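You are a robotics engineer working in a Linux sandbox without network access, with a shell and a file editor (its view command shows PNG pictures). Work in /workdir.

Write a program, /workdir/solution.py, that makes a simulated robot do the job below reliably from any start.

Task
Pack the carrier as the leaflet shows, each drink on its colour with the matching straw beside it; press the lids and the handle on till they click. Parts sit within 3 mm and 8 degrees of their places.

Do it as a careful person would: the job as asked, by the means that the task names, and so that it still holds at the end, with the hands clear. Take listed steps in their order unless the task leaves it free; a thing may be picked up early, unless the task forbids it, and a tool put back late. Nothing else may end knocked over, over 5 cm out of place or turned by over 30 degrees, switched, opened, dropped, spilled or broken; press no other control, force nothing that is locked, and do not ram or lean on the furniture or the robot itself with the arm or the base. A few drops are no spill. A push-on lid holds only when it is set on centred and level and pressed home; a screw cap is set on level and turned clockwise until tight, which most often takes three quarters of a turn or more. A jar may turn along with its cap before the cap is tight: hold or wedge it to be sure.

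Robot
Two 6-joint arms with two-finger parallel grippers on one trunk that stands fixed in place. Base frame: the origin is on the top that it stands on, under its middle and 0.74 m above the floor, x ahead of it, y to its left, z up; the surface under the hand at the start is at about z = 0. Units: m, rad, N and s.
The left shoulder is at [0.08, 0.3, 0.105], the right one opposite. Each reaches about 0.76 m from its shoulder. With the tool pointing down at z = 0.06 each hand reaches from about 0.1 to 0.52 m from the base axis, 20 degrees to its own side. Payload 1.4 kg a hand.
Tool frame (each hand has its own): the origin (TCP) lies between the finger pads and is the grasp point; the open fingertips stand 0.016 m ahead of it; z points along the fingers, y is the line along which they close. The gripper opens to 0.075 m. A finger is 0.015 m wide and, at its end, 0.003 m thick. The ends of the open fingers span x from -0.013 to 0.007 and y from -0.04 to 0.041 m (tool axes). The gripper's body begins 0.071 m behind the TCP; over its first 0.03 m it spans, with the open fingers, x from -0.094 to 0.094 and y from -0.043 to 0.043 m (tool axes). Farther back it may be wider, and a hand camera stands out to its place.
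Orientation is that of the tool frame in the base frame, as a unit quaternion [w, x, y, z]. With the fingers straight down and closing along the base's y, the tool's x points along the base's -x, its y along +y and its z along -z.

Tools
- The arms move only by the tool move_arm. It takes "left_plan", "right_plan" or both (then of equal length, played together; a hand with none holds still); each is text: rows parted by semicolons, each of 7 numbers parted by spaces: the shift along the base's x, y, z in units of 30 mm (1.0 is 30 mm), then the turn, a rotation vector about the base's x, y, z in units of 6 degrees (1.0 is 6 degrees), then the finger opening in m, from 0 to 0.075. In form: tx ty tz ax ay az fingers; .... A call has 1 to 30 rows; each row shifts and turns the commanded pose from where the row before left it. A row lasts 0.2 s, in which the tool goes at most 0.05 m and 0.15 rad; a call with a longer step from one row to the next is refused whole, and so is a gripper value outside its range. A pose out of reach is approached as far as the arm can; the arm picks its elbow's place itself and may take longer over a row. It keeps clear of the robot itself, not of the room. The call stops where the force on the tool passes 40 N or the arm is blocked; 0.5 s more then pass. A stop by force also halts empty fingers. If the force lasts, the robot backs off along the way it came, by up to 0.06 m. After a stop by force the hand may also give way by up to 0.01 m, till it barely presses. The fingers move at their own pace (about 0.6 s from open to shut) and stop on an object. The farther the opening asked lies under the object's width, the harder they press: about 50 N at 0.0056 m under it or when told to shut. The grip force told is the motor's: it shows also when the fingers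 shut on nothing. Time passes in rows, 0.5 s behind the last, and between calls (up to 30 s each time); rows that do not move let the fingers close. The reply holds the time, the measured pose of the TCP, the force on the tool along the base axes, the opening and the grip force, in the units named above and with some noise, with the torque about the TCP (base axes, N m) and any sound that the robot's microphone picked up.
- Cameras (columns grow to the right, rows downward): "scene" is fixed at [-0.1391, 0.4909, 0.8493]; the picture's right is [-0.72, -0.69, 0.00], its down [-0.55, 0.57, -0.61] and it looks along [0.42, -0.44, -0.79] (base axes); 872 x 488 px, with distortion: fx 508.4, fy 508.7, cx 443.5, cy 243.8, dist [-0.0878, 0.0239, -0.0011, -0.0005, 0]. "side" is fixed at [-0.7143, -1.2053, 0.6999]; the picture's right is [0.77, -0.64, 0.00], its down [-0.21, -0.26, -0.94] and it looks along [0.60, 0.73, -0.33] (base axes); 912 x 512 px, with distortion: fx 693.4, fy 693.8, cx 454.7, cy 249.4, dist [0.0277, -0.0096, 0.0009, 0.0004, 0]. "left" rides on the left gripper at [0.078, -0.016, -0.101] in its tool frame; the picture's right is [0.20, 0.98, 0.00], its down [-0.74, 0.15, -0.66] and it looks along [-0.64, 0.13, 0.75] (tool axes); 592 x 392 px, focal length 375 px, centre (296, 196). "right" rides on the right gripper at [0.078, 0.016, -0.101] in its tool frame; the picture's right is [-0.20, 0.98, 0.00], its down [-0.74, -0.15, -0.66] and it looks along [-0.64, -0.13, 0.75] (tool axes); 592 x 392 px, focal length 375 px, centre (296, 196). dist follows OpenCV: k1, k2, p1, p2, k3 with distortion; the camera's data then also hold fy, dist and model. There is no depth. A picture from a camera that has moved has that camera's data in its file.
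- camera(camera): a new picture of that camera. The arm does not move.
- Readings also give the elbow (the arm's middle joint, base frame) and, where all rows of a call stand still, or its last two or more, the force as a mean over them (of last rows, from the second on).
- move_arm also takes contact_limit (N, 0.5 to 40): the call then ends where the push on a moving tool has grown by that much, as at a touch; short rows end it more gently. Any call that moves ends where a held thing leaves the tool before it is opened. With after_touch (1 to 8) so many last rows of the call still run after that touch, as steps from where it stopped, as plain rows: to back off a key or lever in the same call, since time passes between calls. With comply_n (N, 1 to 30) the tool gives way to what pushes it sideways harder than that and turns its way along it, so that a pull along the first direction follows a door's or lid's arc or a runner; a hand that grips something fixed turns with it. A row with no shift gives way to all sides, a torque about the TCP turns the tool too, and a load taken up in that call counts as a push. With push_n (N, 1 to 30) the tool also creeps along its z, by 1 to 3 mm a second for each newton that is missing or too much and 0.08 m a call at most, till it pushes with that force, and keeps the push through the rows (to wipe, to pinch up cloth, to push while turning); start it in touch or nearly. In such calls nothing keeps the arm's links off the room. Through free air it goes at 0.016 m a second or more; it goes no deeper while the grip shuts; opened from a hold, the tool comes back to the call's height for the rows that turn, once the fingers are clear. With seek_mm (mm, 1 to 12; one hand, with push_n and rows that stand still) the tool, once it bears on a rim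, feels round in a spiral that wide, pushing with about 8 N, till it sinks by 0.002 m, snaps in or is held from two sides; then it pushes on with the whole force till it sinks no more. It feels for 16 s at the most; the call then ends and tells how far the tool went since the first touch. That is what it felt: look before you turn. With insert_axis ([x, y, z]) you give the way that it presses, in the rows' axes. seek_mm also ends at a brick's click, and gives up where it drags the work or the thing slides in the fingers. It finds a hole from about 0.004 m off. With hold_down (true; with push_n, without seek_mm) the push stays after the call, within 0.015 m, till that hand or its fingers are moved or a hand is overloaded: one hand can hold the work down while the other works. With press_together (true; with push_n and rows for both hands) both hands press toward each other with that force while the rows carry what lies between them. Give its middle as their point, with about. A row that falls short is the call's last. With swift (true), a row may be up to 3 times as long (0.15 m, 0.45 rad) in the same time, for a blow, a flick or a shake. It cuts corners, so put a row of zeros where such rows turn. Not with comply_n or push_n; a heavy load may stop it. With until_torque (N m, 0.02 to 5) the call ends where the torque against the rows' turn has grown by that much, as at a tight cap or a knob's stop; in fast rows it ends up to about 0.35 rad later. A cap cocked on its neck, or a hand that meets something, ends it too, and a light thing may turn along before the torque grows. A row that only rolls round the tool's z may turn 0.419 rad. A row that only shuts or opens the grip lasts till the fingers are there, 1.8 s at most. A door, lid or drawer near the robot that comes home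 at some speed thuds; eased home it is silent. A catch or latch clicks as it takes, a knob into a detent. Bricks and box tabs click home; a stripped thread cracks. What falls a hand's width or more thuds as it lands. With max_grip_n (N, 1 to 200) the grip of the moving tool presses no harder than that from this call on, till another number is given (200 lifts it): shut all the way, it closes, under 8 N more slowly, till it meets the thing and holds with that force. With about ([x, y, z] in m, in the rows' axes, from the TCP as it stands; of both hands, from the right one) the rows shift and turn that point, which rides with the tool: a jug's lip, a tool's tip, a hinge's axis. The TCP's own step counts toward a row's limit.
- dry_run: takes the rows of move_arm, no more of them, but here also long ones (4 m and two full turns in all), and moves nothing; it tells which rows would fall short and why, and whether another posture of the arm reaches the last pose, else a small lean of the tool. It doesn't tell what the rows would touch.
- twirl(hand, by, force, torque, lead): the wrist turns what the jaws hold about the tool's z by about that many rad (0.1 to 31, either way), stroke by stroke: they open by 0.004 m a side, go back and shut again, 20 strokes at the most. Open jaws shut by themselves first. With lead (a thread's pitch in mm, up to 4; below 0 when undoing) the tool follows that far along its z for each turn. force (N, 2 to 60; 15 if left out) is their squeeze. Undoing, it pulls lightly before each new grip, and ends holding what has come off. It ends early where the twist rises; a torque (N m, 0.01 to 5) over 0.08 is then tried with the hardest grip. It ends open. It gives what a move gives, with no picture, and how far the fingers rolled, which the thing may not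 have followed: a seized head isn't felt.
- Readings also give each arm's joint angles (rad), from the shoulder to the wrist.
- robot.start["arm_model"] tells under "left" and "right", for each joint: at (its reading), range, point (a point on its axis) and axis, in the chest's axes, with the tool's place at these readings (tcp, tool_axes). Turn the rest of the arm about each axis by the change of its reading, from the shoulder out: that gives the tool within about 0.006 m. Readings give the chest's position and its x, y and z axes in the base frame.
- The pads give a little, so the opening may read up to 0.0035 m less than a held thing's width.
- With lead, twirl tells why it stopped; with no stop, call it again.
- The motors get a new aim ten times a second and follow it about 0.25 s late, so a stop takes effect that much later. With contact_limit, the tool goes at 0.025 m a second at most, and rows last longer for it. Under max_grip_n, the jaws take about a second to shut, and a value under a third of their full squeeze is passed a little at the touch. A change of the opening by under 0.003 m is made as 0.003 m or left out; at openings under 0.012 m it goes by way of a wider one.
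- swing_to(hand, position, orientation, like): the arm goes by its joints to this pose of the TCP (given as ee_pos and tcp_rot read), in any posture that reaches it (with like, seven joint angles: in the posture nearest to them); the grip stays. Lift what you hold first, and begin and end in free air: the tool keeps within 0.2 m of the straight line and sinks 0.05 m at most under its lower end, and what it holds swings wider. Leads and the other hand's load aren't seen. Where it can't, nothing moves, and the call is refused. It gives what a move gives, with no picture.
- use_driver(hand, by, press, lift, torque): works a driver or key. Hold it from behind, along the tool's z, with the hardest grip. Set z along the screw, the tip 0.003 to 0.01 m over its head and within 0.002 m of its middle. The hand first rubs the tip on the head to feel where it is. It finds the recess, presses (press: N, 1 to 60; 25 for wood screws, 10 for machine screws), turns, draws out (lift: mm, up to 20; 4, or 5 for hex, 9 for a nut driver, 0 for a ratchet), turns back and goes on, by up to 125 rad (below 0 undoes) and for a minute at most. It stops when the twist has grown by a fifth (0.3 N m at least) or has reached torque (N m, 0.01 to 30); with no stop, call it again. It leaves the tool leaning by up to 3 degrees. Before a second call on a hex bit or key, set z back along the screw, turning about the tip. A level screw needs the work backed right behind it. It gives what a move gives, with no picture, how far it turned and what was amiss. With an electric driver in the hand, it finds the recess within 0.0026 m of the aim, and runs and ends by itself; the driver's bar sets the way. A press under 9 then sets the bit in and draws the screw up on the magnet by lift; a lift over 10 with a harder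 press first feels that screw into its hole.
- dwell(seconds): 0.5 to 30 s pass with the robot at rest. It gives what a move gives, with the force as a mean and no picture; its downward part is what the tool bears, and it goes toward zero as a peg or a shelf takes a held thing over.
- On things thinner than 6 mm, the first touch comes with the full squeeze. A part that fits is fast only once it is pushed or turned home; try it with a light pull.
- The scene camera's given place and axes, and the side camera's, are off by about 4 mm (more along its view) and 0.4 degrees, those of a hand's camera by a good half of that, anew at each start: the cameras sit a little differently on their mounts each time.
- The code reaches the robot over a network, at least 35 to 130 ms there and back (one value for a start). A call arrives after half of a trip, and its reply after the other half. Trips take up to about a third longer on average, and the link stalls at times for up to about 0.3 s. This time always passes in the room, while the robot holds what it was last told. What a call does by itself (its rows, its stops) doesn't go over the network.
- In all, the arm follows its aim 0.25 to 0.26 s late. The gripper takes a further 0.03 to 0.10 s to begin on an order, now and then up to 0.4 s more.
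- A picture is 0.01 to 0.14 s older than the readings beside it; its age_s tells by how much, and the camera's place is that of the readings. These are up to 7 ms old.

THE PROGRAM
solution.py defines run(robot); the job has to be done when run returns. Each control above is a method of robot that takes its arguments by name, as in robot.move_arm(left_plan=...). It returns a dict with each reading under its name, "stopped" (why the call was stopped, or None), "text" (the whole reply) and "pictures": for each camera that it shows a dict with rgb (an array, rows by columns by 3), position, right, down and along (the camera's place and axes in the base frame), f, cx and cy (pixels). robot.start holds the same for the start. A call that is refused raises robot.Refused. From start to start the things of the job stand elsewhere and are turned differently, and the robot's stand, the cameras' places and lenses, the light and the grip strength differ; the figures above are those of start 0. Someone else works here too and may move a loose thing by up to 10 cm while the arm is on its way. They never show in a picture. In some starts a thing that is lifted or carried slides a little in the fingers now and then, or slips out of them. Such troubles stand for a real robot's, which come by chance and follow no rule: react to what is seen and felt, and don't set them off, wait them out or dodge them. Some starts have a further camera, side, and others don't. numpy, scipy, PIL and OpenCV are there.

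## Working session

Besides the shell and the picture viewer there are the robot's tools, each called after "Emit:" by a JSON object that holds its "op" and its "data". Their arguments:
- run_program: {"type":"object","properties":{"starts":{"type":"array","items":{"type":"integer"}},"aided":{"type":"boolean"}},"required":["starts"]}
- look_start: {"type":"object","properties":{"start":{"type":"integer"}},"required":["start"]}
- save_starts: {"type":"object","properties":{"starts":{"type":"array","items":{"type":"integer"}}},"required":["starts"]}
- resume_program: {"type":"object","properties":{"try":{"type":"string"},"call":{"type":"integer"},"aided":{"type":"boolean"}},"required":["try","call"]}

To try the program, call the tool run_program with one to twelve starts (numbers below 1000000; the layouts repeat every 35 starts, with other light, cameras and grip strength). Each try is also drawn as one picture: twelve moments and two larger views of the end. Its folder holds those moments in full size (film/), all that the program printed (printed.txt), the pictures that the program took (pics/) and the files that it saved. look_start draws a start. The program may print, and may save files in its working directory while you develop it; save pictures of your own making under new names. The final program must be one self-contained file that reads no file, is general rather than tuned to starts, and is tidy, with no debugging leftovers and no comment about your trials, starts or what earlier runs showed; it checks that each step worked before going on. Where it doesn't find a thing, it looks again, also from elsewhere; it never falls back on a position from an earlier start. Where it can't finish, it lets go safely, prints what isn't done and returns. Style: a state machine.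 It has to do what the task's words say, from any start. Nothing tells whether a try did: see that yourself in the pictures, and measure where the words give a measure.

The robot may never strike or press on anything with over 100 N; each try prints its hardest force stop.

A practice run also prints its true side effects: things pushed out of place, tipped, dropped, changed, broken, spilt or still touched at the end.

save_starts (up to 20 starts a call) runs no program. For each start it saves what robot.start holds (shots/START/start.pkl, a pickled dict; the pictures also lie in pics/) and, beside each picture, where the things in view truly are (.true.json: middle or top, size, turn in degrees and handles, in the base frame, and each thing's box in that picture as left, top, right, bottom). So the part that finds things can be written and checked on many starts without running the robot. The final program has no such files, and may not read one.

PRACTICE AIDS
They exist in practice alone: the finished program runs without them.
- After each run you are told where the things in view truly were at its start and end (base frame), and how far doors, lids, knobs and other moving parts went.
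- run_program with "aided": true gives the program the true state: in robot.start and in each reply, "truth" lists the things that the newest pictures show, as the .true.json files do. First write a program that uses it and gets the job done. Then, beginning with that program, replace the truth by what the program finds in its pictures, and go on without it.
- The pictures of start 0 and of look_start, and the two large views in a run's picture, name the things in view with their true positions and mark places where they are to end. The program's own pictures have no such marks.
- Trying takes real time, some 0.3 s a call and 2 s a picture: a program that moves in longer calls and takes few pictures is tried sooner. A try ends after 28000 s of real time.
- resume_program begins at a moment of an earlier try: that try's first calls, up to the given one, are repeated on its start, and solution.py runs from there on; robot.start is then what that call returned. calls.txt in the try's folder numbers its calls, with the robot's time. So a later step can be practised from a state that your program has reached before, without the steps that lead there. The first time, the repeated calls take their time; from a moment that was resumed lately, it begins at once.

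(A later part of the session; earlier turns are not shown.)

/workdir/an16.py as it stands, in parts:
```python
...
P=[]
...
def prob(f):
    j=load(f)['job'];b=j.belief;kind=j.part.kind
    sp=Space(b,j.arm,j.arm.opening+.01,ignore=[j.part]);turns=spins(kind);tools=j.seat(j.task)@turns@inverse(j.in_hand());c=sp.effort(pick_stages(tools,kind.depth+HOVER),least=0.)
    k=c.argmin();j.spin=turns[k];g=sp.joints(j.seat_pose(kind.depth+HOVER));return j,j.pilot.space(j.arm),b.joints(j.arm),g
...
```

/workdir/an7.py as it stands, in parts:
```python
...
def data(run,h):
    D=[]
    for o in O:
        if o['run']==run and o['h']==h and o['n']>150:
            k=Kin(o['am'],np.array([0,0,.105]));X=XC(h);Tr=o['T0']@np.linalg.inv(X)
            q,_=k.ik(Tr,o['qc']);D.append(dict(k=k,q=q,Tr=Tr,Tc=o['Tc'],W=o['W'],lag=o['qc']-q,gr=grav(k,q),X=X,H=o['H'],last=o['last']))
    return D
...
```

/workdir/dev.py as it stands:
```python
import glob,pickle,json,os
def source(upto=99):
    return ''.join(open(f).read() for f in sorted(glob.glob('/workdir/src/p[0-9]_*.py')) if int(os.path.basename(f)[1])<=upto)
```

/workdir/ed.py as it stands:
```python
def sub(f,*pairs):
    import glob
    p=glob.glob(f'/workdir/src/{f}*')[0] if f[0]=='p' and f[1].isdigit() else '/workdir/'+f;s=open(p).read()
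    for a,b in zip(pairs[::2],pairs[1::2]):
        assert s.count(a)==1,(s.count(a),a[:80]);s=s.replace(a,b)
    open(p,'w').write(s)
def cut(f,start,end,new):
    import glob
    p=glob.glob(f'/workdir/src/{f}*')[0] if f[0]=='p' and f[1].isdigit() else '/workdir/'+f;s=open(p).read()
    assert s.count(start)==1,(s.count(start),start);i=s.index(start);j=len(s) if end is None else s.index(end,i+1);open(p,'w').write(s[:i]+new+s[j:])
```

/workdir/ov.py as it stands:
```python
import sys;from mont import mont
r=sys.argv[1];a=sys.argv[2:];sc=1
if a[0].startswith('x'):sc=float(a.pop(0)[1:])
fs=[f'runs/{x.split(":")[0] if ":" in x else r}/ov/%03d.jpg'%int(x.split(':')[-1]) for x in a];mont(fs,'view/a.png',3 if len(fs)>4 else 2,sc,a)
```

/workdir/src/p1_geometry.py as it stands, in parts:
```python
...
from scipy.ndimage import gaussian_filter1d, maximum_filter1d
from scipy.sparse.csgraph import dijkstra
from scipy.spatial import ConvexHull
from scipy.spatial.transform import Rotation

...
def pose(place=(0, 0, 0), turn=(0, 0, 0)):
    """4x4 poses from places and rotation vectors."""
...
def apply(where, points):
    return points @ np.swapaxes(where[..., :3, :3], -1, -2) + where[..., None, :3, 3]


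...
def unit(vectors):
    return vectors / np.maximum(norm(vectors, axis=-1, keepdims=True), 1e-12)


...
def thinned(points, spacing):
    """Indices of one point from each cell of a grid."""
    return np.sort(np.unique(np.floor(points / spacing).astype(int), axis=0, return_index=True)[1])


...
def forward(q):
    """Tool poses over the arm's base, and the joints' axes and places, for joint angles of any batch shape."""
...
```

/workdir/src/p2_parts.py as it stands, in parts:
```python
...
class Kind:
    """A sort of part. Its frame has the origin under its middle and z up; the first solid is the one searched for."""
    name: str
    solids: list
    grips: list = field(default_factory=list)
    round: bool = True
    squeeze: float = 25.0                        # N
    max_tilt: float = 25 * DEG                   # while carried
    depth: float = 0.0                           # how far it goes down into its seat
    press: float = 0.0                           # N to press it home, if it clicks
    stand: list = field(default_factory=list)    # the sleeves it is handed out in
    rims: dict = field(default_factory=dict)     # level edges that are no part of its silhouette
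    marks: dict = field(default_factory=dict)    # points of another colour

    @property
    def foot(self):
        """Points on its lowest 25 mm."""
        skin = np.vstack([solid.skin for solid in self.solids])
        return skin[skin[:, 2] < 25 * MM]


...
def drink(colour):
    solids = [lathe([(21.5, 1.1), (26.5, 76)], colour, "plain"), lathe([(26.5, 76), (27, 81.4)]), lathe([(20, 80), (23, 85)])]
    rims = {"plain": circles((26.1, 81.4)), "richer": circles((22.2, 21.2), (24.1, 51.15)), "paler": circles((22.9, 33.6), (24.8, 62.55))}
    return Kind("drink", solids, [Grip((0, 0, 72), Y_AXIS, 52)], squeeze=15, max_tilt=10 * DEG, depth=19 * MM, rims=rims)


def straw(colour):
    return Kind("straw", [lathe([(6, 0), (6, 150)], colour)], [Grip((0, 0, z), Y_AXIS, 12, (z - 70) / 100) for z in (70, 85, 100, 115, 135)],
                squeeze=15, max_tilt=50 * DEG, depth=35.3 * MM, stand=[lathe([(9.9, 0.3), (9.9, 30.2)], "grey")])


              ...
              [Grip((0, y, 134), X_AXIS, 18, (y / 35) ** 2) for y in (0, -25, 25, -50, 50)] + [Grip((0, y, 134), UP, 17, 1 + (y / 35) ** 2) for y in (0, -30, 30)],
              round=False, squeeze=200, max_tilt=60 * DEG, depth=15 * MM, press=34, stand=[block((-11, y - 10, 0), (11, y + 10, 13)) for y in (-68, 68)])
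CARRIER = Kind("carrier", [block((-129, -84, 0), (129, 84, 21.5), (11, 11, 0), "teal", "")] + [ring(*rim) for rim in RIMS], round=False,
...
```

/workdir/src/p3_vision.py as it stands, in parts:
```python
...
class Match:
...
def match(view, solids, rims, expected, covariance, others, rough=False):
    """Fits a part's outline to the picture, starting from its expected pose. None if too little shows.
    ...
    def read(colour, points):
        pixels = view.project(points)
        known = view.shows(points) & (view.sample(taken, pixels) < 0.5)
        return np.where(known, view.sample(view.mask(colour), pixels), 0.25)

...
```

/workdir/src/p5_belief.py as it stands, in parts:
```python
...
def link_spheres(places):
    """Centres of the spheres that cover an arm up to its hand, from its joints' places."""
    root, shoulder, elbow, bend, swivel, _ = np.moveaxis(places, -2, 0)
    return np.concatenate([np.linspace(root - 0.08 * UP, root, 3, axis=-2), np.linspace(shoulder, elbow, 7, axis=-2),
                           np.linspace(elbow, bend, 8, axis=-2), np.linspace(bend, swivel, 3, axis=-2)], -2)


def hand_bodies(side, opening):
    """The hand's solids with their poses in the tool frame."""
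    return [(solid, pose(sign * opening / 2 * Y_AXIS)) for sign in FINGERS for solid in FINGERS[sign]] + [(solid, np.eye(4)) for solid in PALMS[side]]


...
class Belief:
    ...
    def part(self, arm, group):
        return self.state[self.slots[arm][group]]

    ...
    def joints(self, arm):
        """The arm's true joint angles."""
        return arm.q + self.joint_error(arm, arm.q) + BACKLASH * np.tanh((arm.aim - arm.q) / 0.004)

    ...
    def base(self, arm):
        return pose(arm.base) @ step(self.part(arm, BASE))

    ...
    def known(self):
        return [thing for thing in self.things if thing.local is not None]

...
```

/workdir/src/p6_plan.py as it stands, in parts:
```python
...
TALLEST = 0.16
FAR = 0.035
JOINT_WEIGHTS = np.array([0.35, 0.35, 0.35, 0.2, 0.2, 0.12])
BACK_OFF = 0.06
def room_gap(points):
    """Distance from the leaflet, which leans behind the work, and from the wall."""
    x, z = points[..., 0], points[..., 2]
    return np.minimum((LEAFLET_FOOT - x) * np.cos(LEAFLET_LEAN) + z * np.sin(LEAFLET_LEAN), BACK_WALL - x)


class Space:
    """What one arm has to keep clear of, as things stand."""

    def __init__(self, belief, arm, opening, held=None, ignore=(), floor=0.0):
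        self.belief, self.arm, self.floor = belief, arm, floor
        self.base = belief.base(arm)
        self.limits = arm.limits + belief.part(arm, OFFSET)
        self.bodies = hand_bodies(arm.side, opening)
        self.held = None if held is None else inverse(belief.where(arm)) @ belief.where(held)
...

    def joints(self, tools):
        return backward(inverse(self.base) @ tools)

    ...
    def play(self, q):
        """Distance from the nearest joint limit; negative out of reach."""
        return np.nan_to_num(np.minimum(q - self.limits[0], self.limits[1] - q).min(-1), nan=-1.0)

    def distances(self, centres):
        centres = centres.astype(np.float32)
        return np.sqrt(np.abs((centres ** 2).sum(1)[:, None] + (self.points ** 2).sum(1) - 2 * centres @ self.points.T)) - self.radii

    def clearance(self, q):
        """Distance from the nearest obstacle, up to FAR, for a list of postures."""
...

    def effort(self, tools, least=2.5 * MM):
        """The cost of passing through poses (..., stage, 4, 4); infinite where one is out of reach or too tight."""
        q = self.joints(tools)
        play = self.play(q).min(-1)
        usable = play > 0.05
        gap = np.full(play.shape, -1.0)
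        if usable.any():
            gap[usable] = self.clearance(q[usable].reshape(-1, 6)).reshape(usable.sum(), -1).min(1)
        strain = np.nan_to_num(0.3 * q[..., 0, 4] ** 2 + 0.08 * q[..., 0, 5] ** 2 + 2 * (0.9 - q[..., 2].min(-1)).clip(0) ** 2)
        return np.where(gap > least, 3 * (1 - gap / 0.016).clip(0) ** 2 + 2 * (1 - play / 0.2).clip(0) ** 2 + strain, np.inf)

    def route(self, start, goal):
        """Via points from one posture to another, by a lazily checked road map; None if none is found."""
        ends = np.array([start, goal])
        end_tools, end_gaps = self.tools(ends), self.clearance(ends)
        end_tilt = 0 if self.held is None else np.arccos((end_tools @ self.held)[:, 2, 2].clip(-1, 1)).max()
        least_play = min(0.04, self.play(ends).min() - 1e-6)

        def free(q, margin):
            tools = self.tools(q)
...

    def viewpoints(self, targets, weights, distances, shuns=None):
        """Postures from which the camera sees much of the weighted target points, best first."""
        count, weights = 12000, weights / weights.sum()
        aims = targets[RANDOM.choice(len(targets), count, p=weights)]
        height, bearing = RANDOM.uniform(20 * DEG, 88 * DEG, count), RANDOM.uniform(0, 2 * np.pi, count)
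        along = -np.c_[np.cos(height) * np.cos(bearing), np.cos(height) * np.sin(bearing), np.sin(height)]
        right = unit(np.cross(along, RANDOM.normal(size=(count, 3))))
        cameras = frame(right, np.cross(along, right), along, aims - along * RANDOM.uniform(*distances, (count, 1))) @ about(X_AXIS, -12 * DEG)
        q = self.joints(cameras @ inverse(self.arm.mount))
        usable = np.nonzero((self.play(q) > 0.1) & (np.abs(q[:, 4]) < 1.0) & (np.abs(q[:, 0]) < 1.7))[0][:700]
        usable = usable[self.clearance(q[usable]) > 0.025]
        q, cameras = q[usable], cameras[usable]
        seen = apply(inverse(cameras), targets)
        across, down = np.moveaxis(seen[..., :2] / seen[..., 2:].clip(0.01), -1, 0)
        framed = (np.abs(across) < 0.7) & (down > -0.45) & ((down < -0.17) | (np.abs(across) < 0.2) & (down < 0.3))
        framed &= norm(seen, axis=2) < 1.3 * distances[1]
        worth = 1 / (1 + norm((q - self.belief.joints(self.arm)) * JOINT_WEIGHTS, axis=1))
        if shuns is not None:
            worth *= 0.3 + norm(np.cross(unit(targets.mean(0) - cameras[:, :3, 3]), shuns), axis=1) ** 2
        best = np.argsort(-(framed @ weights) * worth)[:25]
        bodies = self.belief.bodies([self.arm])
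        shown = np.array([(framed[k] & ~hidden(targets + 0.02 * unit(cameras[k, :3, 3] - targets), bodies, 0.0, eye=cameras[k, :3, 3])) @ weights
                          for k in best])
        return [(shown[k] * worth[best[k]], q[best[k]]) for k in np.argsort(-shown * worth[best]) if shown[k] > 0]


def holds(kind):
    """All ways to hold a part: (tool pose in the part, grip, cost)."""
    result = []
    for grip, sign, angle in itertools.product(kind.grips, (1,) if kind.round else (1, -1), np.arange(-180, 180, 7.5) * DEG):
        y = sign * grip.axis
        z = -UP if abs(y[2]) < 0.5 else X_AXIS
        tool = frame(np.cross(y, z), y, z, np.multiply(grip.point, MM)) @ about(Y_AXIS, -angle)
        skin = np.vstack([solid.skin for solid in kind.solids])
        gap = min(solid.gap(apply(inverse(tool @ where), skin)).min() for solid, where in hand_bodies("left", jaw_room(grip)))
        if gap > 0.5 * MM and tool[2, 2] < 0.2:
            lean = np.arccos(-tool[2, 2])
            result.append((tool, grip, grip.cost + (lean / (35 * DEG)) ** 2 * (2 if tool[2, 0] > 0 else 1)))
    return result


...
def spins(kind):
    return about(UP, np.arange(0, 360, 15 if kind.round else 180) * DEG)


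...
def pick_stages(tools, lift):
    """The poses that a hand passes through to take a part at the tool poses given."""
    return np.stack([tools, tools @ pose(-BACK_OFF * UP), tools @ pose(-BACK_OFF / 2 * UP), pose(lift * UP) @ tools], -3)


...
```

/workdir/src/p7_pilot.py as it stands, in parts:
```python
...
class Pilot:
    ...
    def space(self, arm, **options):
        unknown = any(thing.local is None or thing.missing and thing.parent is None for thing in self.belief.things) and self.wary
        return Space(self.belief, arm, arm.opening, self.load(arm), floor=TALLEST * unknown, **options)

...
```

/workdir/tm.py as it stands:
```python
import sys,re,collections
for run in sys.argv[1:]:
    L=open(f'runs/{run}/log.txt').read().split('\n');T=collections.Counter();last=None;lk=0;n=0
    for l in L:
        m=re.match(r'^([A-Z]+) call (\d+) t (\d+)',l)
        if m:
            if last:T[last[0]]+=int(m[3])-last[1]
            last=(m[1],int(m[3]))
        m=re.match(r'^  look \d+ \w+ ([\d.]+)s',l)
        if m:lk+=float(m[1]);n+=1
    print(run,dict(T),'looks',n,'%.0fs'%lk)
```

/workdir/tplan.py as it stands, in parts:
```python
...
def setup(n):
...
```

```bash
cd /workdir; cp -r src src_bak1; cat > e6.py <<'EOF'
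from ed import *
sub('p1','from scipy.sparse.csgraph import dijkstra\nfrom scipy.spatial import ConvexHull\n','from scipy.spatial import ConvexHull, cKDTree\n')
cut('p6','class Space:','    def joints(self, tools)','''def spheres(centres, radii):
    """Points on the skin of spheres."""
    ways = unit(BALL.skin[::3])
    return (centres[:, None] + np.reshape(radii, (-1, 1, 1)) * ways).reshape(-1, 3)


class Space:
    """What one arm has to keep clear of, as things stand."""

    def __init__(self, belief, arm, opening, held=None, ignore=(), floor=0.0):
        self.belief, self.arm, self.floor = belief, arm, floor
        self.base = belief.base(arm)
        self.limits = arm.limits + belief.part(arm, OFFSET)
        self.bodies = hand_bodies(arm.side, opening)
        self.held = None if held is None else inverse(belief.where(arm)) @ belief.where(held)
        self.max_tilt = held.kind.max_tilt if held else np.pi
        if held:
            self.bodies += [(solid, self.held) for solid in held.kind.solids]
        large = [spheres(np.linspace((0, 0, 0), (0, 0, 0.6), 25), 0.04), spheres(np.linspace(arm.base - 0.08 * UP, arm.base + 0.04 * UP, 4), 0.055)]
        small = [apply(where, solid.skin) for solid, where in belief.empty_stands]
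        for thing in belief.known():
            if thing is not held and thing.parent is not arm:
                solids = thing.kind.stand * thing.in_stand if thing in ignore else thing.solids
                small += [apply(belief.where(thing), solid.skin) for solid in solids]
        for other in belief.arms:
            if other is not arm and other not in ignore:
                large.append(spheres(apply(belief.base(other), link_spheres(forward(belief.joints(other))[2])), LINK_RADII + 0.02))
                large += [apply(belief.where(other) @ where, solid.skin + 0.02 * unit(solid.skin - solid.middle))
                          for solid, where in hand_bodies(other.side, other.opening)]
        small, large = np.vstack([np.zeros((1, 3)), *small]), np.vstack(large)
        points = np.vstack([small[thinned(small, 7 * MM)], large[thinned(large, 20 * MM)]])
        self.obstacles = cKDTree(points[points[:, 2] > 0.012])

''')
cut('p6','    def distances(self','    def effort(','''    def clearance(self, q, far=0.025):
        """Distance from the nearest obstacle, up to `far`, for a list of postures."""
        if len(q) > 200:
            return np.concatenate([self.clearance(q[k:k + 200], far) for k in range(0, len(q), 200)])
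        tools, _, places = forward(q)
        tools, links = self.base @ tools, apply(self.base, link_spheres(places))[:, 7:]
        gaps = self.obstacles.query(links, distance_upper_bound=LINK_RADII.max() + far)[0]
        result = (np.minimum(np.minimum(gaps, room_gap(links)), links[..., 2] - self.floor) - LINK_RADII[7:]).min(1, initial=far)
        for k, (solid, local) in enumerate(self.bodies):
            where = tools @ local
            corners = apply(where, solid.corners[::len(solid.corners) // 30 + 1])
            floor = max(self.floor, 0.02 if 4 <= k < 8 else TRAY * MM)
            result = np.minimum(result, np.minimum(corners[..., 2] - floor, room_gap(corners)).min(1))
            middles = cKDTree(apply(where, solid.middle[None])[:, 0])
            pairs = middles.sparse_distance_matrix(self.obstacles, solid.radius + far, output_type="ndarray")
            rows = pairs["i"]
            points = np.einsum("ni,nij->nj", self.obstacles.data[pairs["j"]] - where[rows, :3, 3], where[rows, :3, :3])
            near = (np.abs(points - solid.middle) < np.ptp(solid.corners, axis=0) / 2 + far).all(1)
            np.minimum.at(result, rows[near], solid.gap(points[near]))
        return result

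''')
cut('p6','    def route(self','    def viewpoints(','''    def levelled(self, q):
        """The postures, changed where need be so that the held part isn't tilted too far."""
        if self.held is None:
            return q
        parts = self.tools(q) @ self.held
        excess = (np.arccos(parts[:, 2, 2].clip(-1, 1)) - 0.6 * self.max_tilt).clip(0)
        parts[:, :3, :3] = pose(turn=unit(np.cross(parts[:, :3, 2], UP)) * excess[:, None])[:, :3, :3] @ parts[:, :3, :3]
        return self.joints(parts @ inverse(self.held))

    def route(self, start, goal):
        """Via points from one posture to another, with as wide a margin as can be found; None if there is no way."""
        for margin, rounds in ((0.022, 4), (0.014, 5), (0.008, 8)):
            via = Road(self, np.array([start, goal]), margin).search(rounds)
            if via is not None:
                return via
        return None

''')
sub('p6','''def holds(kind):''','''def joint_distance(a, b):
    return norm((a - b) * JOINT_WEIGHTS, axis=-1)


class Road:
    """The search for a way between two postures: a tree grows from each end, mostly upward, until the two can be joined.
    The margin shrinks near an end that is itself tighter."""

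    def __init__(self, space, ends, margin):
        self.space, self.ends, self.margin = space, ends, margin
        self.end_tools, self.end_gaps = space.tools(ends), space.clearance(ends)
        self.least_upright = -1.0
        if space.held is not None:
            tilt = np.arccos((self.end_tools @ space.held)[:, 2, 2].clip(-1, 1)).max()
            self.least_upright = np.cos(min(np.pi, max(space.max_tilt, tilt + 3 * DEG)))

    def free(self, q):
        tools = self.space.tools(q)
        away = norm(tools[:, None, :3, 3] - self.end_tools[:, :3, 3], axis=2) + 0.05 * norm(q[:, None] - self.ends, axis=2)
        needed = np.minimum(self.margin, (self.end_gaps - 2 * MM + 8 * self.margin * away).min(1))
        upright = self.space.held is None or (tools @ self.space.held)[:, 2, 2] >= self.least_upright
        return upright & (self.space.clearance(q, self.margin) >= needed)

    def open(self, starts, stops):
        """Which straight ways are free; checked ever more finely while they still seem so."""
        result, pieces = np.ones(len(starts), bool), joint_distance(starts, stops) / 0.009
        for count in 2 ** np.arange(1, 9):
            rows = np.nonzero(result & (pieces > count / 2))[0]
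            if len(rows):
                q = starts[rows, None] + (np.arange(1, count, 2) / count)[:, None] * (stops - starts)[rows, None]
                result[rows] = self.free(q.reshape(-1, 6)).reshape(len(rows), -1).all(1)
        return result

    def grow(self, paths, aim):
        """Adds paths that go one step farther than those there are."""
        parents = [paths[k] for k in RANDOM.integers(len(paths), size=150) * (RANDOM.random(150) < 0.8)]
        tips = np.array([path[-1] for path in parents])
        size, lift, share = RANDOM.random((3, len(tips), 1))
        q = tips + size * (RANDOM.normal(size=tips.shape) * 0.03 / JOINT_WEIGHTS - 0.6 * lift * np.eye(6)[1] + share ** 3 * (aim - tips))
        q = self.space.levelled(q)
        rows = np.nonzero(self.space.play(q) > min(0.04, self.space.play(self.ends).min()))[0]
        rows = rows[self.free(q[rows])][:40] if len(rows) else rows
        paths += [np.vstack([parents[k], q[k]]) for k in rows[self.open(tips[rows], q[rows])]]

    def search(self, rounds):
        trees, tried = [[end[None]] for end in self.ends], np.zeros((1, 1), bool)
        for _ in range(rounds):
            out, back = (np.array([path[-1] for path in paths]) for paths in trees)
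            costs = [np.array([(joint_distance(path[1:], path[:-1]) + 0.02).sum() for path in paths]) for paths in trees]
            totals = np.add.outer(*costs) + joint_distance(out[:, None], back)
            tried = np.pad(tried, [(0, len(out) - tried.shape[0]), (0, len(back) - tried.shape[1])])
            order = np.argsort(totals, axis=None)
            order = order[~tried.flat[order]]
            order = order[np.unique((np.linspace(0, 1, 120) ** 2 * (len(order) - 1)).astype(int))] if len(order) else order
            for first in range(0, len(order), 15):
                a, b = np.unravel_index(order[first:first + 15], totals.shape)
                tried[a, b] = True
                for k in np.nonzero(self.open(out[a], back[b]))[0]:
                    return self.shortened(np.vstack([trees[0][a[k]], trees[1][b[k]][::-1]]))
            for paths, aim in zip(trees, self.ends[::-1]):
                self.grow(paths, aim)
        return None

    def shortened(self, path):
        """The via points that can't be left out."""
        via, here = [], 0
        while here < len(path) - 1:
            ahead = path[here + 2:]
            here += 1 + np.nonzero(np.r_[True, self.open(np.broadcast_to(path[here], ahead.shape), ahead)])[0][-1]
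            via.append(path[here])
        return np.array(via)


def holds(kind):''','FAR = 0.035\n','','usable[self.clearance(q[usable]) > 0.025]','usable[self.clearance(q[usable]) > 0.024]','self.clearance(q[usable].reshape(-1, 6))','self.clearance(q[usable].reshape(-1, 6), 0.016)')
sub('p2','max_tilt: float = 25 * DEG ','max_tilt: float = 50 * DEG ','squeeze=15, max_tilt=50 * DEG, depth=35.3','squeeze=15, depth=35.3','squeeze=200, max_tilt=60 * DEG,','squeeze=200,','max_tilt=10 * DEG','max_tilt=12 * DEG')
EOF
python e6.py; cat > an18.py <<'EOF'
from an16 import *
T=[];bad=0
for f in P[::int(sys.argv[1])]:
    t=time.time();j,sp,q,g=prob(f);t1=time.time()
    for margin,rounds in((.022,4),(.014,5),(.008,8)):
        r=Road(sp,np.array([q,g]),margin).search(rounds)
        if r is not None:break
    t2=time.time();T.append((t1-t,t2-t1))
    if r is None or margin<.02 or t2-t1>1.5:print(f[9:25],j.part.name,'%.1f %.1f'%T[-1],None if r is None else (margin,len(r),round(joint_distance(np.vstack([q,r[:-1]]),r).sum()/joint_distance(q,g),2)),flush=True)
print(np.mean(T,0),np.max(T,0))
EOF
OMP_NUM_THREADS=1 timeout 550 python an18.py 1 2>&1 | cut -c1-200
```

```text
110
start0/st/0287_C ice pack 0.1 0.5 (0.014, 3, np.float64(1.2))
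start2/st/0289_C ice pack 0.1 0.6 (0.014, 3, np.float64(1.46))
start3/st/0273_C ice pack 0.1 0.4 (0.014, 3, np.float64(1.34))
start3/st/0275_C ice pack 0.1 0.9 (0.014, 3, np.float64(1.35))
start3/st/0277_C ice pack 0.1 0.5 (0.014, 2, np.float64(1.5))
start3/st/0279_C ice pack 0.1 0.5 (0.014, 2, np.float64(1.29))
start3/st/0281_C ice pack 0.1 0.5 (0.014, 2, np.float64(1.18))
start5/st/0265_C ice pack 0.1 0.5 (0.014, 3, np.float64(1.39))
start5/st/0267_C ice pack 0.1 0.5 (0.014, 3, np.float64(1.23))
start5/st/0269_C ice pack 0.1 0.5 (0.014, 2, np.float64(1.14))
start5/st/0271_C ice pack 0.1 0.4 (0.014, 2, np.float64(1.13))
start5/st/0272_C ice pack 0.1 0.5 (0.014, 2, np.float64(1.4))
start6/st/0276_C ice pack 0.1 0.4 (0.014, 3, np.float64(1.24))
start7/st/0310_C ice pack 0.1 0.5 (0.014, 3, np.float64(1.14))
[0.1 0.2] [0.2 0.9]
```

```bash
cd /workdir; python - <<'EOF'
from ed import *
sub('p6','8 * self.margin * away','5 * self.margin * away')
EOF
OMP_NUM_THREADS=1 timeout 550 python an18.py 1 2>&1 | cut -c1-200 | tail -5
cat > an19.py <<'EOF'
import re,sys,glob
key=sys.argv[1]
for run in sys.argv[2:]:
    L=open(f'runs/{run}/log.txt').read().split('\n');st='';row=''
    for l in L:
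        m=re.match(r'^([A-Z]+) call \d+ t \d+ ?(.*)',l)
        if m:
            st=m[1];on=key in m[2] and (key!='drink' or 'lid' not in m[2])
            if st=='ALIGN' and on:
                if row:print(row)
                row=run[4:]+' '+re.search(r'(left|right) lean -?\d+',m[2])[0].replace('lean ','')
            if st=='PRESS':n=0
            continue
        if not st or not on:continue
        z=lambda s:re.sub(r'\s+',' ',s).replace('[ ','[')
        if st=='ALIGN' and l.startswith('  settle'):row+=' set'+z(re.search(r'-> (\[.*?\])',l)[1])
        if st in('INSERT','PRESS','CHECK') and l.startswith('  look') and 'off' in l and 'true' in l:
            row+=' | %s z%s t%s '%(st[0],re.search(r'true \[(.*?)\]',l)[1].split()[2],re.search(r'tilt (\d+) yaw',l)[1])+(z(re.search(r'off (\[.*?\])',l)[1]) if st=='INSERT' else '')
        if st=='PRESS' and l.startswith('   send'):n+=1
        if 'snap' in l:row+=' SNAP@%s%d'%(st[0],n+1)
    print(row)
EOF
python an19.py lid 011_start{0,2,3,4,5,6,7}; grep -n "blue drink n" runs/011_start1/log.txt | head -5
```

```text
110
[0.1 0.1] [0.2 0.3]
start0 right 30 set[0.3 -0.5 1.5] | I z98. t1 [0. 0.8 0.7] SNAP@P5 | P z97. t0  | C z97. t0 
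start0 right 15 set[-0.9 -0.5 -0.8] | I z99. t1 [-0.8 0.3 1.2] SNAP@P5 | P z97. t1  | C z97. t0 
start0 right 22 set[0.1 -1. -0.6] | I z103. t1 [-1.7 1.5 5.9] | P z101. t3  | C z98. t0 
start0 right 15 set[0. -0.1 2.2] | I z99. t1 [0.9 0.1 0.9] SNAP@P5 | P z97. t1  | C z97. t0 
start2 right 30 set[-0.2 -0.6 0.7] | I z103. t1 [-0.5 1. 5.5] SNAP@P6 | P z97. t0  | C z97. t0 
start2 right 22 set[0.1 0.2 1. ] | I z98. t0 [-0.1 0.2 1. ] SNAP@P5 | P z97. t0  | C z97. t0 
start2 right 22 set[-0.5 -0.5 0.6] | I z103. t1 [-0.6 1.5 5.7] SNAP@P8 | P z97. t1  | C z97. t0 
start2 right 15 set[0.4 0.5 -0.7] | I z102. t2 [2. 2.7 4.4] SNAP@P5 | P z97. t1  | C z97. t0 
start3 left 15 set[0.7 0.5 0.4] | I z98. t0 [-0.3 -0.4 0.6] SNAP@P4 | P z97. t1  | C z97. t0 
start3 left 15 set[-0.8 -0.1 0.7] | I z98. t1 [0.5 -0. 0.3] SNAP@P4 | P z97. t0  | C z97. t0 
start3 left 15 set[-0.3 0. 1. ] | I z98. t1 [0.1 0.4 0.8] SNAP@P4 | P z97. t1  | C z97. t0 
start3 left 22 set[0.2 0.4 -0.4] | I z99. t1 [0.3 -0.7 0.7] SNAP@P5 | P z97. t0  | C z97. t0 
start4 right 22 set[-0.5 -0.1 0.5] | I z98. t0 [-0. 0.5 0.5] SNAP@P5 | P z97. t0  | C z97. t0 
start4 left 15 set[-0.5 -0. 1. ] | I z104. t1 [1.3 1.9 5.7] SNAP@P7 | P z97. t0  | C z97. t0 
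start4 right 15 set[-0.5 -0.4 0.8] | I z98. t1 [0.3 0.4 0.8] SNAP@P5 | P z97. t0  | C z97. t0 
start5 left 15 set[-0.5 0.1 -2.2] | I z98. t1 [-0.1 -0.5 0.5] SNAP@P4 | P z97. t0  | C z97. t0 
start5 left 15 set[-0.8 -0.2 0.3] | I z98. t1 [0.3 -0.5 0.4] SNAP@P4 | P z97. t0  | C z97. t0 
start5 left 15 set[-0.3 -0.6 0.6] | I z98. t1 [0.1 0.2 0.6] SNAP@P4 | P z97. t0  | C z97. t0 
start5 left 22 set[-0.7 -0.1 -0. ] | I z98. t0 [0.1 -0.7 0.2] SNAP@P5 | P z97. t0  | C z97. t0 
start6 right 22 set[-0.2 -0.5 -0.1] | I z102. t2 [2.8 -4. 3.1] SNAP@P1 | P z97. t1  | C z97. t0 
start6 right 15 set[-0.1 -0.5 -0.2] | I z98. t0 [0.4 0.5 0.2] SNAP@P3 | P z97. t0  | C z97. t0 
start6 right 15 set[0.1 0.1 -1.8] | I z98. t1 [-1.3 1.4 0.1] SNAP@P4 | P z97. t1  | C z97. t0 
start6 right 15 set[0.1 -0.2 -0.2] | I z98. t0 [0.7 0.6 0.2] SNAP@P3 | P z97. t0  | C z97. t0 
start7 left 15 set[0.2 -0. -0.6] | I z98. t1 [0. 0.4 0.9] SNAP@P5 | P z97. t0  | C z97. t0 
start7 left 15 set[0.3 -0.3 -0.7] | I z103. t2 [-0.7 1.8 5.5] SNAP@P5 | P z97. t1  | C z97. t0 
start7 left 15 set[-0.6 0.4 -0.1] | I z104. t1 [-0.6 2.3 5.7] | P z101. t4  | C z98. t0 
start7 left 15 set[-0.5 -0.3 -0.9] | I z98. t1 [-0.3 0.7 0.6] SNAP@P4 | P z97. t0  | C z97. t0 
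53:     blue drink n 65 sup 0.77 nis 1 [ 16.7 -16.1  -0.4] [ 0.1 -0.3  0.1]
71:     blue drink n 74 sup 0.76 nis 4 [ 0.3  2.4 -1. ] [0.5 0.3 0. ]
```

```bash
cd /workdir; cat tplan.py
```

```text
from dev import *
exec(source(6));import time,sys
np.set_printoptions(precision=2,suppress=True,linewidth=200)
class R: Refused=Exception
def setup(n):
    r=R();r.start=pickle.load(open(f'shots/{n}/start.pkl','rb'));arms=[Arm(r,h) for h in('left','right')]
    TH=json.load(open(f'shots/{n}/pics/000_scene.true.json'))['things'];things=[];k=iter(['pink','green','yellow','blue']);k2=iter(['pink','green','yellow','blue']);W=[]
    for t in TH:
        nm=t['name'];c=''
        if 'jelly' in nm:c=next(k);K=drink(c)
        elif 'straw' in nm:c=next(k2);K=straw(c)
        else:K={'cup carrier':CARRIER,'drink lid':LID,'tall ice pack':PACK,'syrup bottle':BOTTLE,'carrier handle':HANDLE}[nm]
        things.append(Thing((c+' '+K.name).strip(),K));W.append(pose(t['centre'][:2]+[t['foot_top_z'][0]],[0,0,t['yaw']*DEG]))
    b=Belief(arms,things);b.state[:]=0
    for t,w in zip(things,W): b.put(t,None,w,np.zeros((6,6)));t.in_stand=bool(t.kind.stand)
    return b
if __name__=='__main__':
  for n in map(int,sys.argv[1:]):
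    b=setup(n);C=b.where(b.carrier);o='%d '%n;t0=time.time();wells=iter(WELLS.values())
    for name in('drink','lid','bottle','ice pack','straw','handle'):
        o+=' |'+name[:3]
        for t in[t for t in b.things if t.kind.name==name]:
            c=t.name.split()[0];xy=WELLS[c] if name=='drink' else next(wells) if name=='lid' else SOCKETS[c] if name=='straw' else(107,0) if name=='bottle' else(0,0)
            seat=C@pose(np.array([*xy,FLOOR+(79 if name=='lid' else 0)])*MM);P=plans(b,t,seat)
            if P: p=P[0];o+=' %s%.0f/%.1f'%(p.arm.side[0],np.degrees(np.arctan2(-p.hold[2,0],-p.hold[2,2])),p.cost)+('@%s%s'%(p.grip.point[1],'xyz'[p.grip.axis.argmax()]) if name=='handle' else '@%d'%p.grip.point[2] if name in('straw','bottle') else '')
            else:o+=' NONE'
            b.put(t,None,seat,np.zeros((6,6)));t.in_stand=False
    print(o,'%.0fs'%(time.time()-t0),flush=True)
```

```bash
cd /workdir; export OMP_NUM_THREADS=1; (timeout 550 python tplan.py 0 1 2 3 4 5 6 7 8 9 10 11 12 13 49 15 16 17 > /tmp/a.txt 2>&1 &  timeout 550 python tplan.py 18 19 20 21 22 23 24 25 26 27 28 29 30 31 32 33 34 > /tmp/b.txt 2>&1; wait); cat /tmp/a.txt /tmp/b.txt | sed 's/|dri.*|bot/|bot/' | cut -c1-170; cat /tmp/a.txt /tmp/b.txt | sed 's/|bot.*//' | grep -E "NONE|/[3-9]\."
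```

```text
0  |bot l15/1.4@76 |ice l15/1.3 |str r30/1.5@135 r-15/1.1@70 r45/2.0@100 r30/1.1@100 |han r30/0.8@0x 4s
1  |bot l22/1.7@76 |ice l15/1.2 |str r53/3.0@115 r30/1.4@135 r30/1.6@100 r15/0.5@100 |han r38/1.3@0x 4s
2  |bot l15/1.4@76 |ice l15/1.2 |str r30/1.5@135 r22/1.1@135 r45/2.1@100 r30/1.2@115 |han r30/0.8@0x 4s
3  |bot l15/1.4@76 |ice l22/1.7 |str l45/3.0@135 l30/1.6@115 l45/2.2@100 l38/1.7@115 |han r60/4.0@-25x 4s
4  |bot l15/1.4@76 |ice l15/1.2 |str r53/3.0@115 r-15/1.0@70 r38/1.8@100 r15/0.6@100 |han r45/2.0@0x 4s
5  |bot l15/1.4@76 |ice l15/1.2 |str r53/3.0@135 l30/1.6@115 l45/2.1@100 l38/1.7@115 |han r53/2.4@0x 4s
6  |bot l30/2.0@76 |ice l15/1.4 |str r38/1.8@135 r-15/0.9@70 r22/0.9@115 r15/0.5@100 |han r22/0.8@0x 4s
7  |bot l-0/1.3@53 |ice l22/1.6 |str l45/3.0@135 l30/1.5@85 l45/2.6@115 r22/0.9@100 |han l68/4.3@0x 5s
8  |bot l22/1.7@76 |ice l15/1.2 |str r45/2.3@135 r22/1.1@135 r22/1.0@100 r15/0.5@100 |han r30/0.9@0x 4s
9  |bot l22/1.7@76 |ice l15/1.2 |str r53/3.0@115 r30/1.5@135 r30/1.3@100 r15/0.6@100 |han r30/0.9@0x 4s
10  |bot l-0/0.8@53 |ice l15/1.2 |str l45/3.0@135 l30/1.5@85 l45/2.5@115 r22/0.9@100 |han l68/4.2@0x 5s
11  |bot l15/1.4@76 |ice l15/1.4 |str r38/1.9@135 l38/1.8@135 l45/2.1@100 l30/1.6@85 |han r38/1.4@0x 5s
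12  |bot l15/1.4@76 |ice l15/1.3 |str r45/2.7@115 l30/1.6@115 l45/2.2@100 r45/2.1@115 |han r45/1.9@0x 4s
13  |bot l7/1.2@53 |ice l15/1.1 |str l45/3.0@135 l30/1.5@85 l45/2.5@115 r22/1.0@85 |han l68/4.2@0x 5s
49  |bot l-7/0.7@53 |ice l15/1.1 |str r22/1.1@135 r30/1.6@135 r22/0.9@115 r38/1.5@100 |han r38/1.7@0x 4s
15  |bot l-7/0.6@53 |ice l15/1.2 |str r30/1.5@135 r22/1.1@135 r45/2.0@100 r22/0.9@115 |han r30/0.8@0x 4s
16  |bot l-0/0.8@53 |ice l15/1.1 |str l45/3.0@135 l30/1.5@85 l45/2.5@115 r22/0.9@100 |han l68/4.2@0x 5s
17  |bot l38/2.4@76 |ice l22/1.3 |str r38/1.8@135 r-15/1.0@70 r22/0.9@115 r15/0.5@100 |han r30/0.9@0x 4s
18  |bot l-7/0.6@53 |ice l15/1.3 |str r30/1.5@135 l30/1.6@115 r30/1.5@115 l30/1.2@85 |han l68/4.2@0x 4s
19  |bot l15/1.4@76 |ice l15/1.2 |str r38/1.8@135 r-15/1.0@70 r45/2.4@100 r30/1.2@115 |han r30/0.8@0x 4s
20  |bot l7/1.2@53 |ice l15/1.4 |str r45/2.9@115 l30/1.5@85 r22/0.9@115 l30/1.1@85 |han r45/1.8@0x 4s
21  |bot l-0/1.3@53 |ice l22/1.3 |str l45/3.0@135 l30/1.5@85 l45/2.5@115 r22/0.9@100 |han l68/4.2@0x 4s
22  |bot l7/1.2@53 |ice l15/1.2 |str l45/3.0@135 l30/1.5@100 l45/2.5@85 r22/0.9@100 |han l68/4.2@0x 4s
23  |bot l-7/0.6@53 |ice l15/1.2 |str r30/1.5@135 l30/1.6@115 l45/2.2@100 l30/1.3@85 |han r60/3.6@0x 5s
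24  |bot l7/1.3@53 |ice l15/1.4 |str r53/3.0@135 l30/1.5@85 r22/0.9@115 l30/1.1@85 |han r45/1.7@0x 5s
25  |bot l7/1.4@53 |ice l15/1.2 |str r22/1.1@135 r45/2.2@100 r15/0.7@100 r30/1.1@100 |han r30/1.3@0x 4s
26  |bot l-15/1.3@53 |ice l15/1.1 |str r22/1.1@135 r30/1.4@135 r22/0.9@115 r38/1.5@85 |han r30/0.8@0x 4s
27  |bot l22/1.8@76 |ice l15/1.3 |str r45/2.4@135 r22/1.2@135 r22/1.0@100 r15/0.5@100 |han r30/0.8@0x 4s
28  |bot l-0/0.9@53 |ice l15/1.2 |str l45/3.0@135 l30/1.5@85 l45/2.5@115 r22/0.9@85 |han l68/4.2@0x 5s
29  |bot l15/1.4@76 |ice l15/1.2 |str r22/1.1@135 r45/2.2@100 r15/0.7@100 r38/1.5@100 |han NONE 4s
30  |bot l22/1.8@76 |ice l15/1.4 |str r22/1.1@135 r38/1.8@135 r15/0.7@100 r15/0.6@85 |han r22/0.4@0x 4s
31  |bot l15/1.4@76 |ice l15/1.5 |str r45/2.5@135 l30/1.6@115 l45/2.2@100 l30/1.8@85 |han r45/1.8@0x 5s
32  |bot l7/1.2@53 |ice l15/1.4 |str r60/3.7@115 l30/1.5@85 r30/1.3@115 l30/1.1@85 |han r45/2.3@-25x 4s
33  |bot l15/1.4@76 |ice l15/1.3 |str r22/1.3@135 r-15/1.1@70 r38/1.6@100 r22/0.9@115 |han r22/0.6@0x 4s
34  |bot l15/1.6@76 |ice l15/1.5 |str r45/2.4@135 l30/1.6@115 l45/2.1@100 l30/1.9@85 |han r45/1.7@0x 4s
```

```bash
cd /workdir; export OMP_NUM_THREADS=1; cat > an20.py <<'EOF'
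from tplan import *
for n in (29,3,23,7,18):
    b=setup(n);C=b.where(b.carrier);h=[t for t in b.things if t.kind is HANDLE][0];wells=iter(WELLS.values())
    for t in b.things:
        name=t.kind.name
        if t is h or t is b.carrier:continue
        c=t.name.split()[0];xy=WELLS[c] if name=='drink' else next(wells) if name=='lid' else SOCKETS[c] if name=='straw' else(107,0) if name=='bottle' else(0,0)
        b.put(t,None,C@pose(np.array([*xy,FLOOR+(79 if name=='lid' else 0)])*MM),np.zeros((6,6)));t.in_stand=False
    seat=C@pose([0,0,FLOOR*MM]);print(n,C[:2,3],np.degrees(np.arctan2(C[1,0],C[0,0])),b.where(h)[:2,3])
    for arm in b.arms:
        sp=Space(b,arm,.03,ignore=[h,*b.arms]);H=holds(HANDLE);T=np.array([x[0] for x in H])[:,None]
        pk=sp.effort(pick_stages(b.where(h)@T,.038)).min(1);pt=sp.effort(pick_stages(seat@spins(HANDLE)@T,.03)).min(1)
        for nm,e in(('pick',pk),('put',pt)):
            o={}
            for (t,g,c),v in zip(H,e):
                if np.isfinite(v):o.setdefault((g.point[1],'xyz'[g.axis.argmax()],int(t[:3,1]@g.axis)),[]).append(round(np.degrees(np.arctan2(-t[2,0],-t[2,2]))))
            print('  ',arm.side,nm,{k:(min(v),max(v)) for k,v in o.items() if k[2]>0 or nm=='pick'})
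EOF
timeout 300 python an20.py | cut -c1-330
```

```text
29 [0.33 0.05] 39.0 [ 0.38 -0.38]
   left pick {(0, 'z', 1): (-180, -180), (0, 'z', -1): (-180, -180), (0, 'z', 0): (-180, -180), (-30, 'z', 0): (-180, -180), (-30, 'z', -1): (-180, -180)}
   left put {(0, 'x', 1): (15, 68), (-25, 'x', 1): (15, 68), (25, 'x', 1): (15, 75), (-50, 'x', 1): (22, 38), (50, 'x', 1): (15, 75)}
   right pick {(0, 'x', -1): (15, 68), (0, 'x', 0): (53, 53), (-25, 'x', -1): (15, 75), (-25, 'x', 0): (53, 53), (25, 'x', -1): (15, 68), (25, 'x', 0): (53, 53), (-50, 'x', -1): (15, 75), (-50, 'x', 0): (53, 53), (50, 'x', -1): (15, 38), (0, 'z', 1): (-180, -180), (0, 'z', -1): (-180, -180), (0, 'z', 0): (-180, -180), (-30, 'z',
   right put {}
3 [0.35 0.25] -165.0 [ 0.38 -0.18]
   left pick {(0, 'x', -1): (68, 68), (-25, 'x', 0): (-53, -53), (-25, 'x', -1): (68, 90), (25, 'x', -1): (68, 68), (-50, 'x', 1): (-60, -60), (-50, 'x', 0): (-53, -53), (-50, 'x', -1): (68, 90), (0, 'z', 1): (-180, -180), (0, 'z', 0): (-180, -180), (0, 'z', -1): (-180, -180), (-30, 'z', 0): (-180, -180), (-30, 'z', 1): (-180, -
   left put {(0, 'x', 1): (-45, 45), (-25, 'x', 1): (22, 60), (25, 'x', 1): (-38, -22), (-50, 'x', 1): (22, 38), (50, 'x', 1): (-30, -15)}
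   right pick {(0, 'x', -1): (15, 68), (0, 'x', 0): (53, 53), (-25, 'x', -1): (15, 82), (-25, 'x', 0): (53, 53), (25, 'x', -1): (15, 68), (25, 'x', 0): (53, 53), (-50, 'x', -1): (15, 82), (-50, 'x', 0): (53, 53), (50, 'x', -1): (15, 38), (0, 'z', 1): (-180, -180), (-30, 'z', 1): (-180, -180), (30, 'z', 1): (-180, -180), (30, 'z'
   right put {(0, 'x', 1): (68, 68), (-25, 'x', 1): (68, 68), (25, 'x', 1): (60, 98), (50, 'x', 1): (60, 98)}
23 [0.37 0.21] 102.0 [ 0.38 -0.18]
   left pick {(0, 'x', -1): (68, 68), (-25, 'x', 0): (-53, -53), (-25, 'x', -1): (68, 90), (25, 'x', -1): (68, 68), (-50, 'x', 1): (-60, -60), (-50, 'x', 0): (-53, -53), (-50, 'x', -1): (68, 90), (0, 'z', 1): (-180, -180), (0, 'z', 0): (-180, -180), (0, 'z', -1): (-180, -180), (-30, 'z', 0): (-180, -180), (-30, 'z', 1): (-180, -
   left put {(0, 'x', 1): (15, 68), (-25, 'x', 1): (15, 68), (25, 'x', 1): (15, 82), (-50, 'x', 1): (15, 38), (50, 'x', 1): (15, 82)}
   right pick {(0, 'x', -1): (15, 68), (0, 'x', 0): (53, 53), (-25, 'x', -1): (15, 82), (-25, 'x', 0): (53, 53), (25, 'x', -1): (15, 68), (25, 'x', 0): (53, 53), (-50, 'x', -1): (15, 82), (-50, 'x', 0): (53, 53), (50, 'x', -1): (15, 38), (0, 'z', 1): (-180, -180), (-30, 'z', 1): (-180, -180), (30, 'z', 1): (-180, -180), (30, 'z'
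   right put {(0, 'x', 1): (60, 68), (-25, 'x', 1): (68, 68), (25, 'x', 1): (60, 98), (50, 'x', 1): (60, 98)}
7 [0.34 0.22] -85.0 [ 0.38 -0.18]
   left pick {(0, 'x', -1): (68, 68), (-25, 'x', 0): (-53, -53), (-25, 'x', -1): (68, 90), (25, 'x', -1): (68, 68), (-50, 'x', 1): (-60, -60), (-50, 'x', 0): (-53, -53), (-50, 'x', -1): (68, 90), (0, 'z', 1): (-180, -180), (0, 'z', -1): (-180, -180), (0, 'z', 0): (-180, -180), (-30, 'z', 0): (-180, -180), (-30, 'z', 1): (-180, -
   left put {(0, 'x', 1): (15, 68), (-25, 'x', 1): (15, 68), (25, 'x', 1): (15, 75), (-50, 'x', 1): (15, 38), (50, 'x', 1): (15, 75)}
   right pick {(0, 'x', -1): (15, 68), (0, 'x', 0): (53, 53), (-25, 'x', -1): (15, 82), (-25, 'x', 0): (53, 53), (25, 'x', -1): (15, 68), (25, 'x', 0): (53, 53), (-50, 'x', -1): (15, 82), (-50, 'x', 0): (53, 53), (50, 'x', -1): (15, 38), (0, 'z', 1): (-180, -180), (-30, 'z', 1): (-180, -180), (30, 'z', 1): (-180, -180), (30, 'z'
   right put {(25, 'x', 1): (68, 90), (50, 'x', 1): (75, 75)}
18 [0.35 0.22] 76.0 [ 0.38 -0.18]
   left pick {(0, 'x', -1): (68, 68), (-25, 'x', 0): (-53, -53), (-25, 'x', -1): (68, 90), (25, 'x', -1): (68, 68), (-50, 'x', 1): (-60, -60), (-50, 'x', 0): (-53, -53), (-50, 'x', -1): (68, 90), (0, 'z', 1): (-180, -180), (0, 'z', -1): (-180, -180), (0, 'z', 0): (-180, -180), (-30, 'z', 0): (-180, -180), (-30, 'z', -1): (-180, 
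   left put {(0, 'x', 1): (15, 68), (-25, 'x', 1): (15, 68), (25, 'x', 1): (15, 75), (-50, 'x', 1): (15, 38), (50, 'x', 1): (15, 75)}
   right pick {(0, 'x', -1): (15, 68), (0, 'x', 0): (53, 53), (-25, 'x', -1): (15, 82), (-25, 'x', 0): (53, 53), (25, 'x', -1): (15, 68), (25, 'x', 0): (53, 53), (-50, 'x', -1): (15, 82), (-50, 'x', 0): (53, 53), (50, 'x', -1): (15, 38), (0, 'z', 1): (-180, -180), (-30, 'z', 1): (-180, -180), (30, 'z', 1): (-180, -180), (30, 'z'
   right put {}
```

```bash
cd /workdir; grep -h TEXT runs/01[01]_start*/log.txt | grep -v "stops so far" | sed 's/[0-9.]\+/N/g' | sort | uniq -c | sort -rn | cut -c1-260; head -c 600 runs/011_start2/calls.txt; grep -rh "joints allow" runs/00*/printed.txt | head -2; cat explib.py | head -30; python ov.py 011_start1 6 7 8 30
```

```text
     29    TEXT None ['heard: snap']
1 2.9 s move_arm
2 3.6 s move_arm
3 6.4 s move_arm
4 7.2 s move_arm
5 11.3 s move_arm
6 11.4 s camera
7 18.6 s move_arm
8 18.7 s camera
9 23.3 s move_arm
10 23.4 s camera
11 27.6 s move_arm
12 27.7 s camera
13 31.5 s move_arm
14 31.5 s camera
15 34.5 s move_arm
16 34.6 s camera
17 39.6 s move_arm
18 39.6 s camera
19 43.5 s move_arm
20 43.5 s camera
21 46.9 s move_arm
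22 47.0 s camera
23 51.2 s move_arm
24 51.3 s camera
25 57.8 s move_arm
26 57.8 s camera
27 61.4 s move_arm
28 61.5 s camera
29 64.5 s move_arm
30 64.6 s camera
31 70.0 s move_arm
32 71.3 s move_arm
33 76.5 s move_arm
34 76.6 s caleft joints allow a turn about the tool's z of: [2.094, -2.094]
dict_keys(['stopped', 'text', 'time', 'left_ee_pos', 'left_tcp_rot', 'left_wrist_force', 'left_wrist_torque', 'left_opening', 'left_gripper_force', 'left_joint angles', 'left_elbow', 'left hand out of reach, approached as far as the arm can', 'right_ee_pos', 'right_tcp_rot', 'right_wrist_force', 'right_wrist_torque', 'right_opening', 'right_gripper_force', 'right_joint angles', 'right_elbow', "left joints allow a turn about the tool's z of", 'chest position', 'chest axes', 'head pan, tilt', 'truth', 'pictures']) []
import pickle,time
DOWN=np.array([[-1.,0,0],[0,1,0],[0,0,-1]])
def orient(az,lean,roll):
    return rv([0,0,np.radians(az)])@rv([0,-np.radians(lean),0])@DOWN@rv([0,0,np.radians(roll)])
class Ex:
    def __init__(s,robot):
        s.robot=robot;st=robot.start;s.log=[];s.r=st
        s.k={h:Kin(st['arm_model'][h],np.array([0,0,.105])) for h in('left','right')}
        s.qc={h:np.array(st[h+'_joint angles'])[J6] for h in s.k}
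        s.Tc={h:T_(quatR(st[h+'_tcp_rot']),st[h+'_ee_pos']) for h in s.k}
        s.g={h:0.075 for h in s.k}
        s.rec('start',st)
    def rec(s,tag,r,**kw):
        d={k:v for k,v in r.items() if k!='pictures'}
        d['pictures']={c:{a:b for a,b in p.items()} for c,p in r.get('pictures',{}).items()}
        d.update(tag=tag,qc={h:v.copy() for h,v in s.qc.items()},Tc={h:v.copy() for h,v in s.Tc.items()},**kw)
        s.log.append(d)
    def save(s): pickle.dump(s.log,open('log.pkl','wb'))
    def row(s,h,T):
        d=(T[:3,3]-s.Tc[h][:3,3])/0.03;a=np.degrees(logR(T[:3,:3]@s.Tc[h][:3,:3].T))/6
        s.Tc[h]=T.copy()
        return ' '.join('%.5f'%v for v in np.r_[d,a,s.g[h]])
    def send(s,h,rows,tag='',**kw):
        for i in range(0,len(rows),30):
            r=s.robot.move_arm(**{h+'_plan':';'.join(rows[i:i+30])},**kw)
            s.r=r;s.rec(tag,r,hand=h)
            ex=[l for l in r['text'].split('\n') if not l.split(':')[0].replace('left_','').replace('right_','') in('time','ee_pos','tcp_rot','wrist_force','mean force','wrist_torque','opening','gripper_force','joint angles','elbow','head pan, tilt','chest position','chest axes') and 'joints allow' not in l]
            if ex or r['stopped']: print(tag,r['time'],r['stopped'],ex)
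        return r
    def goq(s,h,q,tag='',dp=0.035,da=0.12,**kw):
```

```bash
cd /workdir; sed -n 40,75p runs/011_start1/log.txt | cut -c1-110 | grep -E "look|blue"
```

```text
  look 5 left 0.3s  missing [] unknown 6
     blue straw n 30 sup 0.93 nis 0 [-0.1  0.1 -0.1] [ 0.   0.1 -0. ]
     blue drink n 65 sup 0.77 nis 1 [ 16.7 -16.1  -0.4] [ 0.1 -0.3  0.1]
  look 6 right 0.6s  missing [] unknown 5
  look 7 right 0.5s  missing [] unknown 5
     blue straw n 69 sup 1.00 nis 1 [0.2 0.4 0.1] [0.1 0.  0. ]
  look 8 left 0.5s  missing [] unknown 5
     blue drink n 74 sup 0.76 nis 4 [ 0.3  2.4 -1. ] [0.5 0.3 0. ]
  look 9 right 0.4s  missing [] unknown 5
  look 10 left 0.2s  missing [] unknown 5
```

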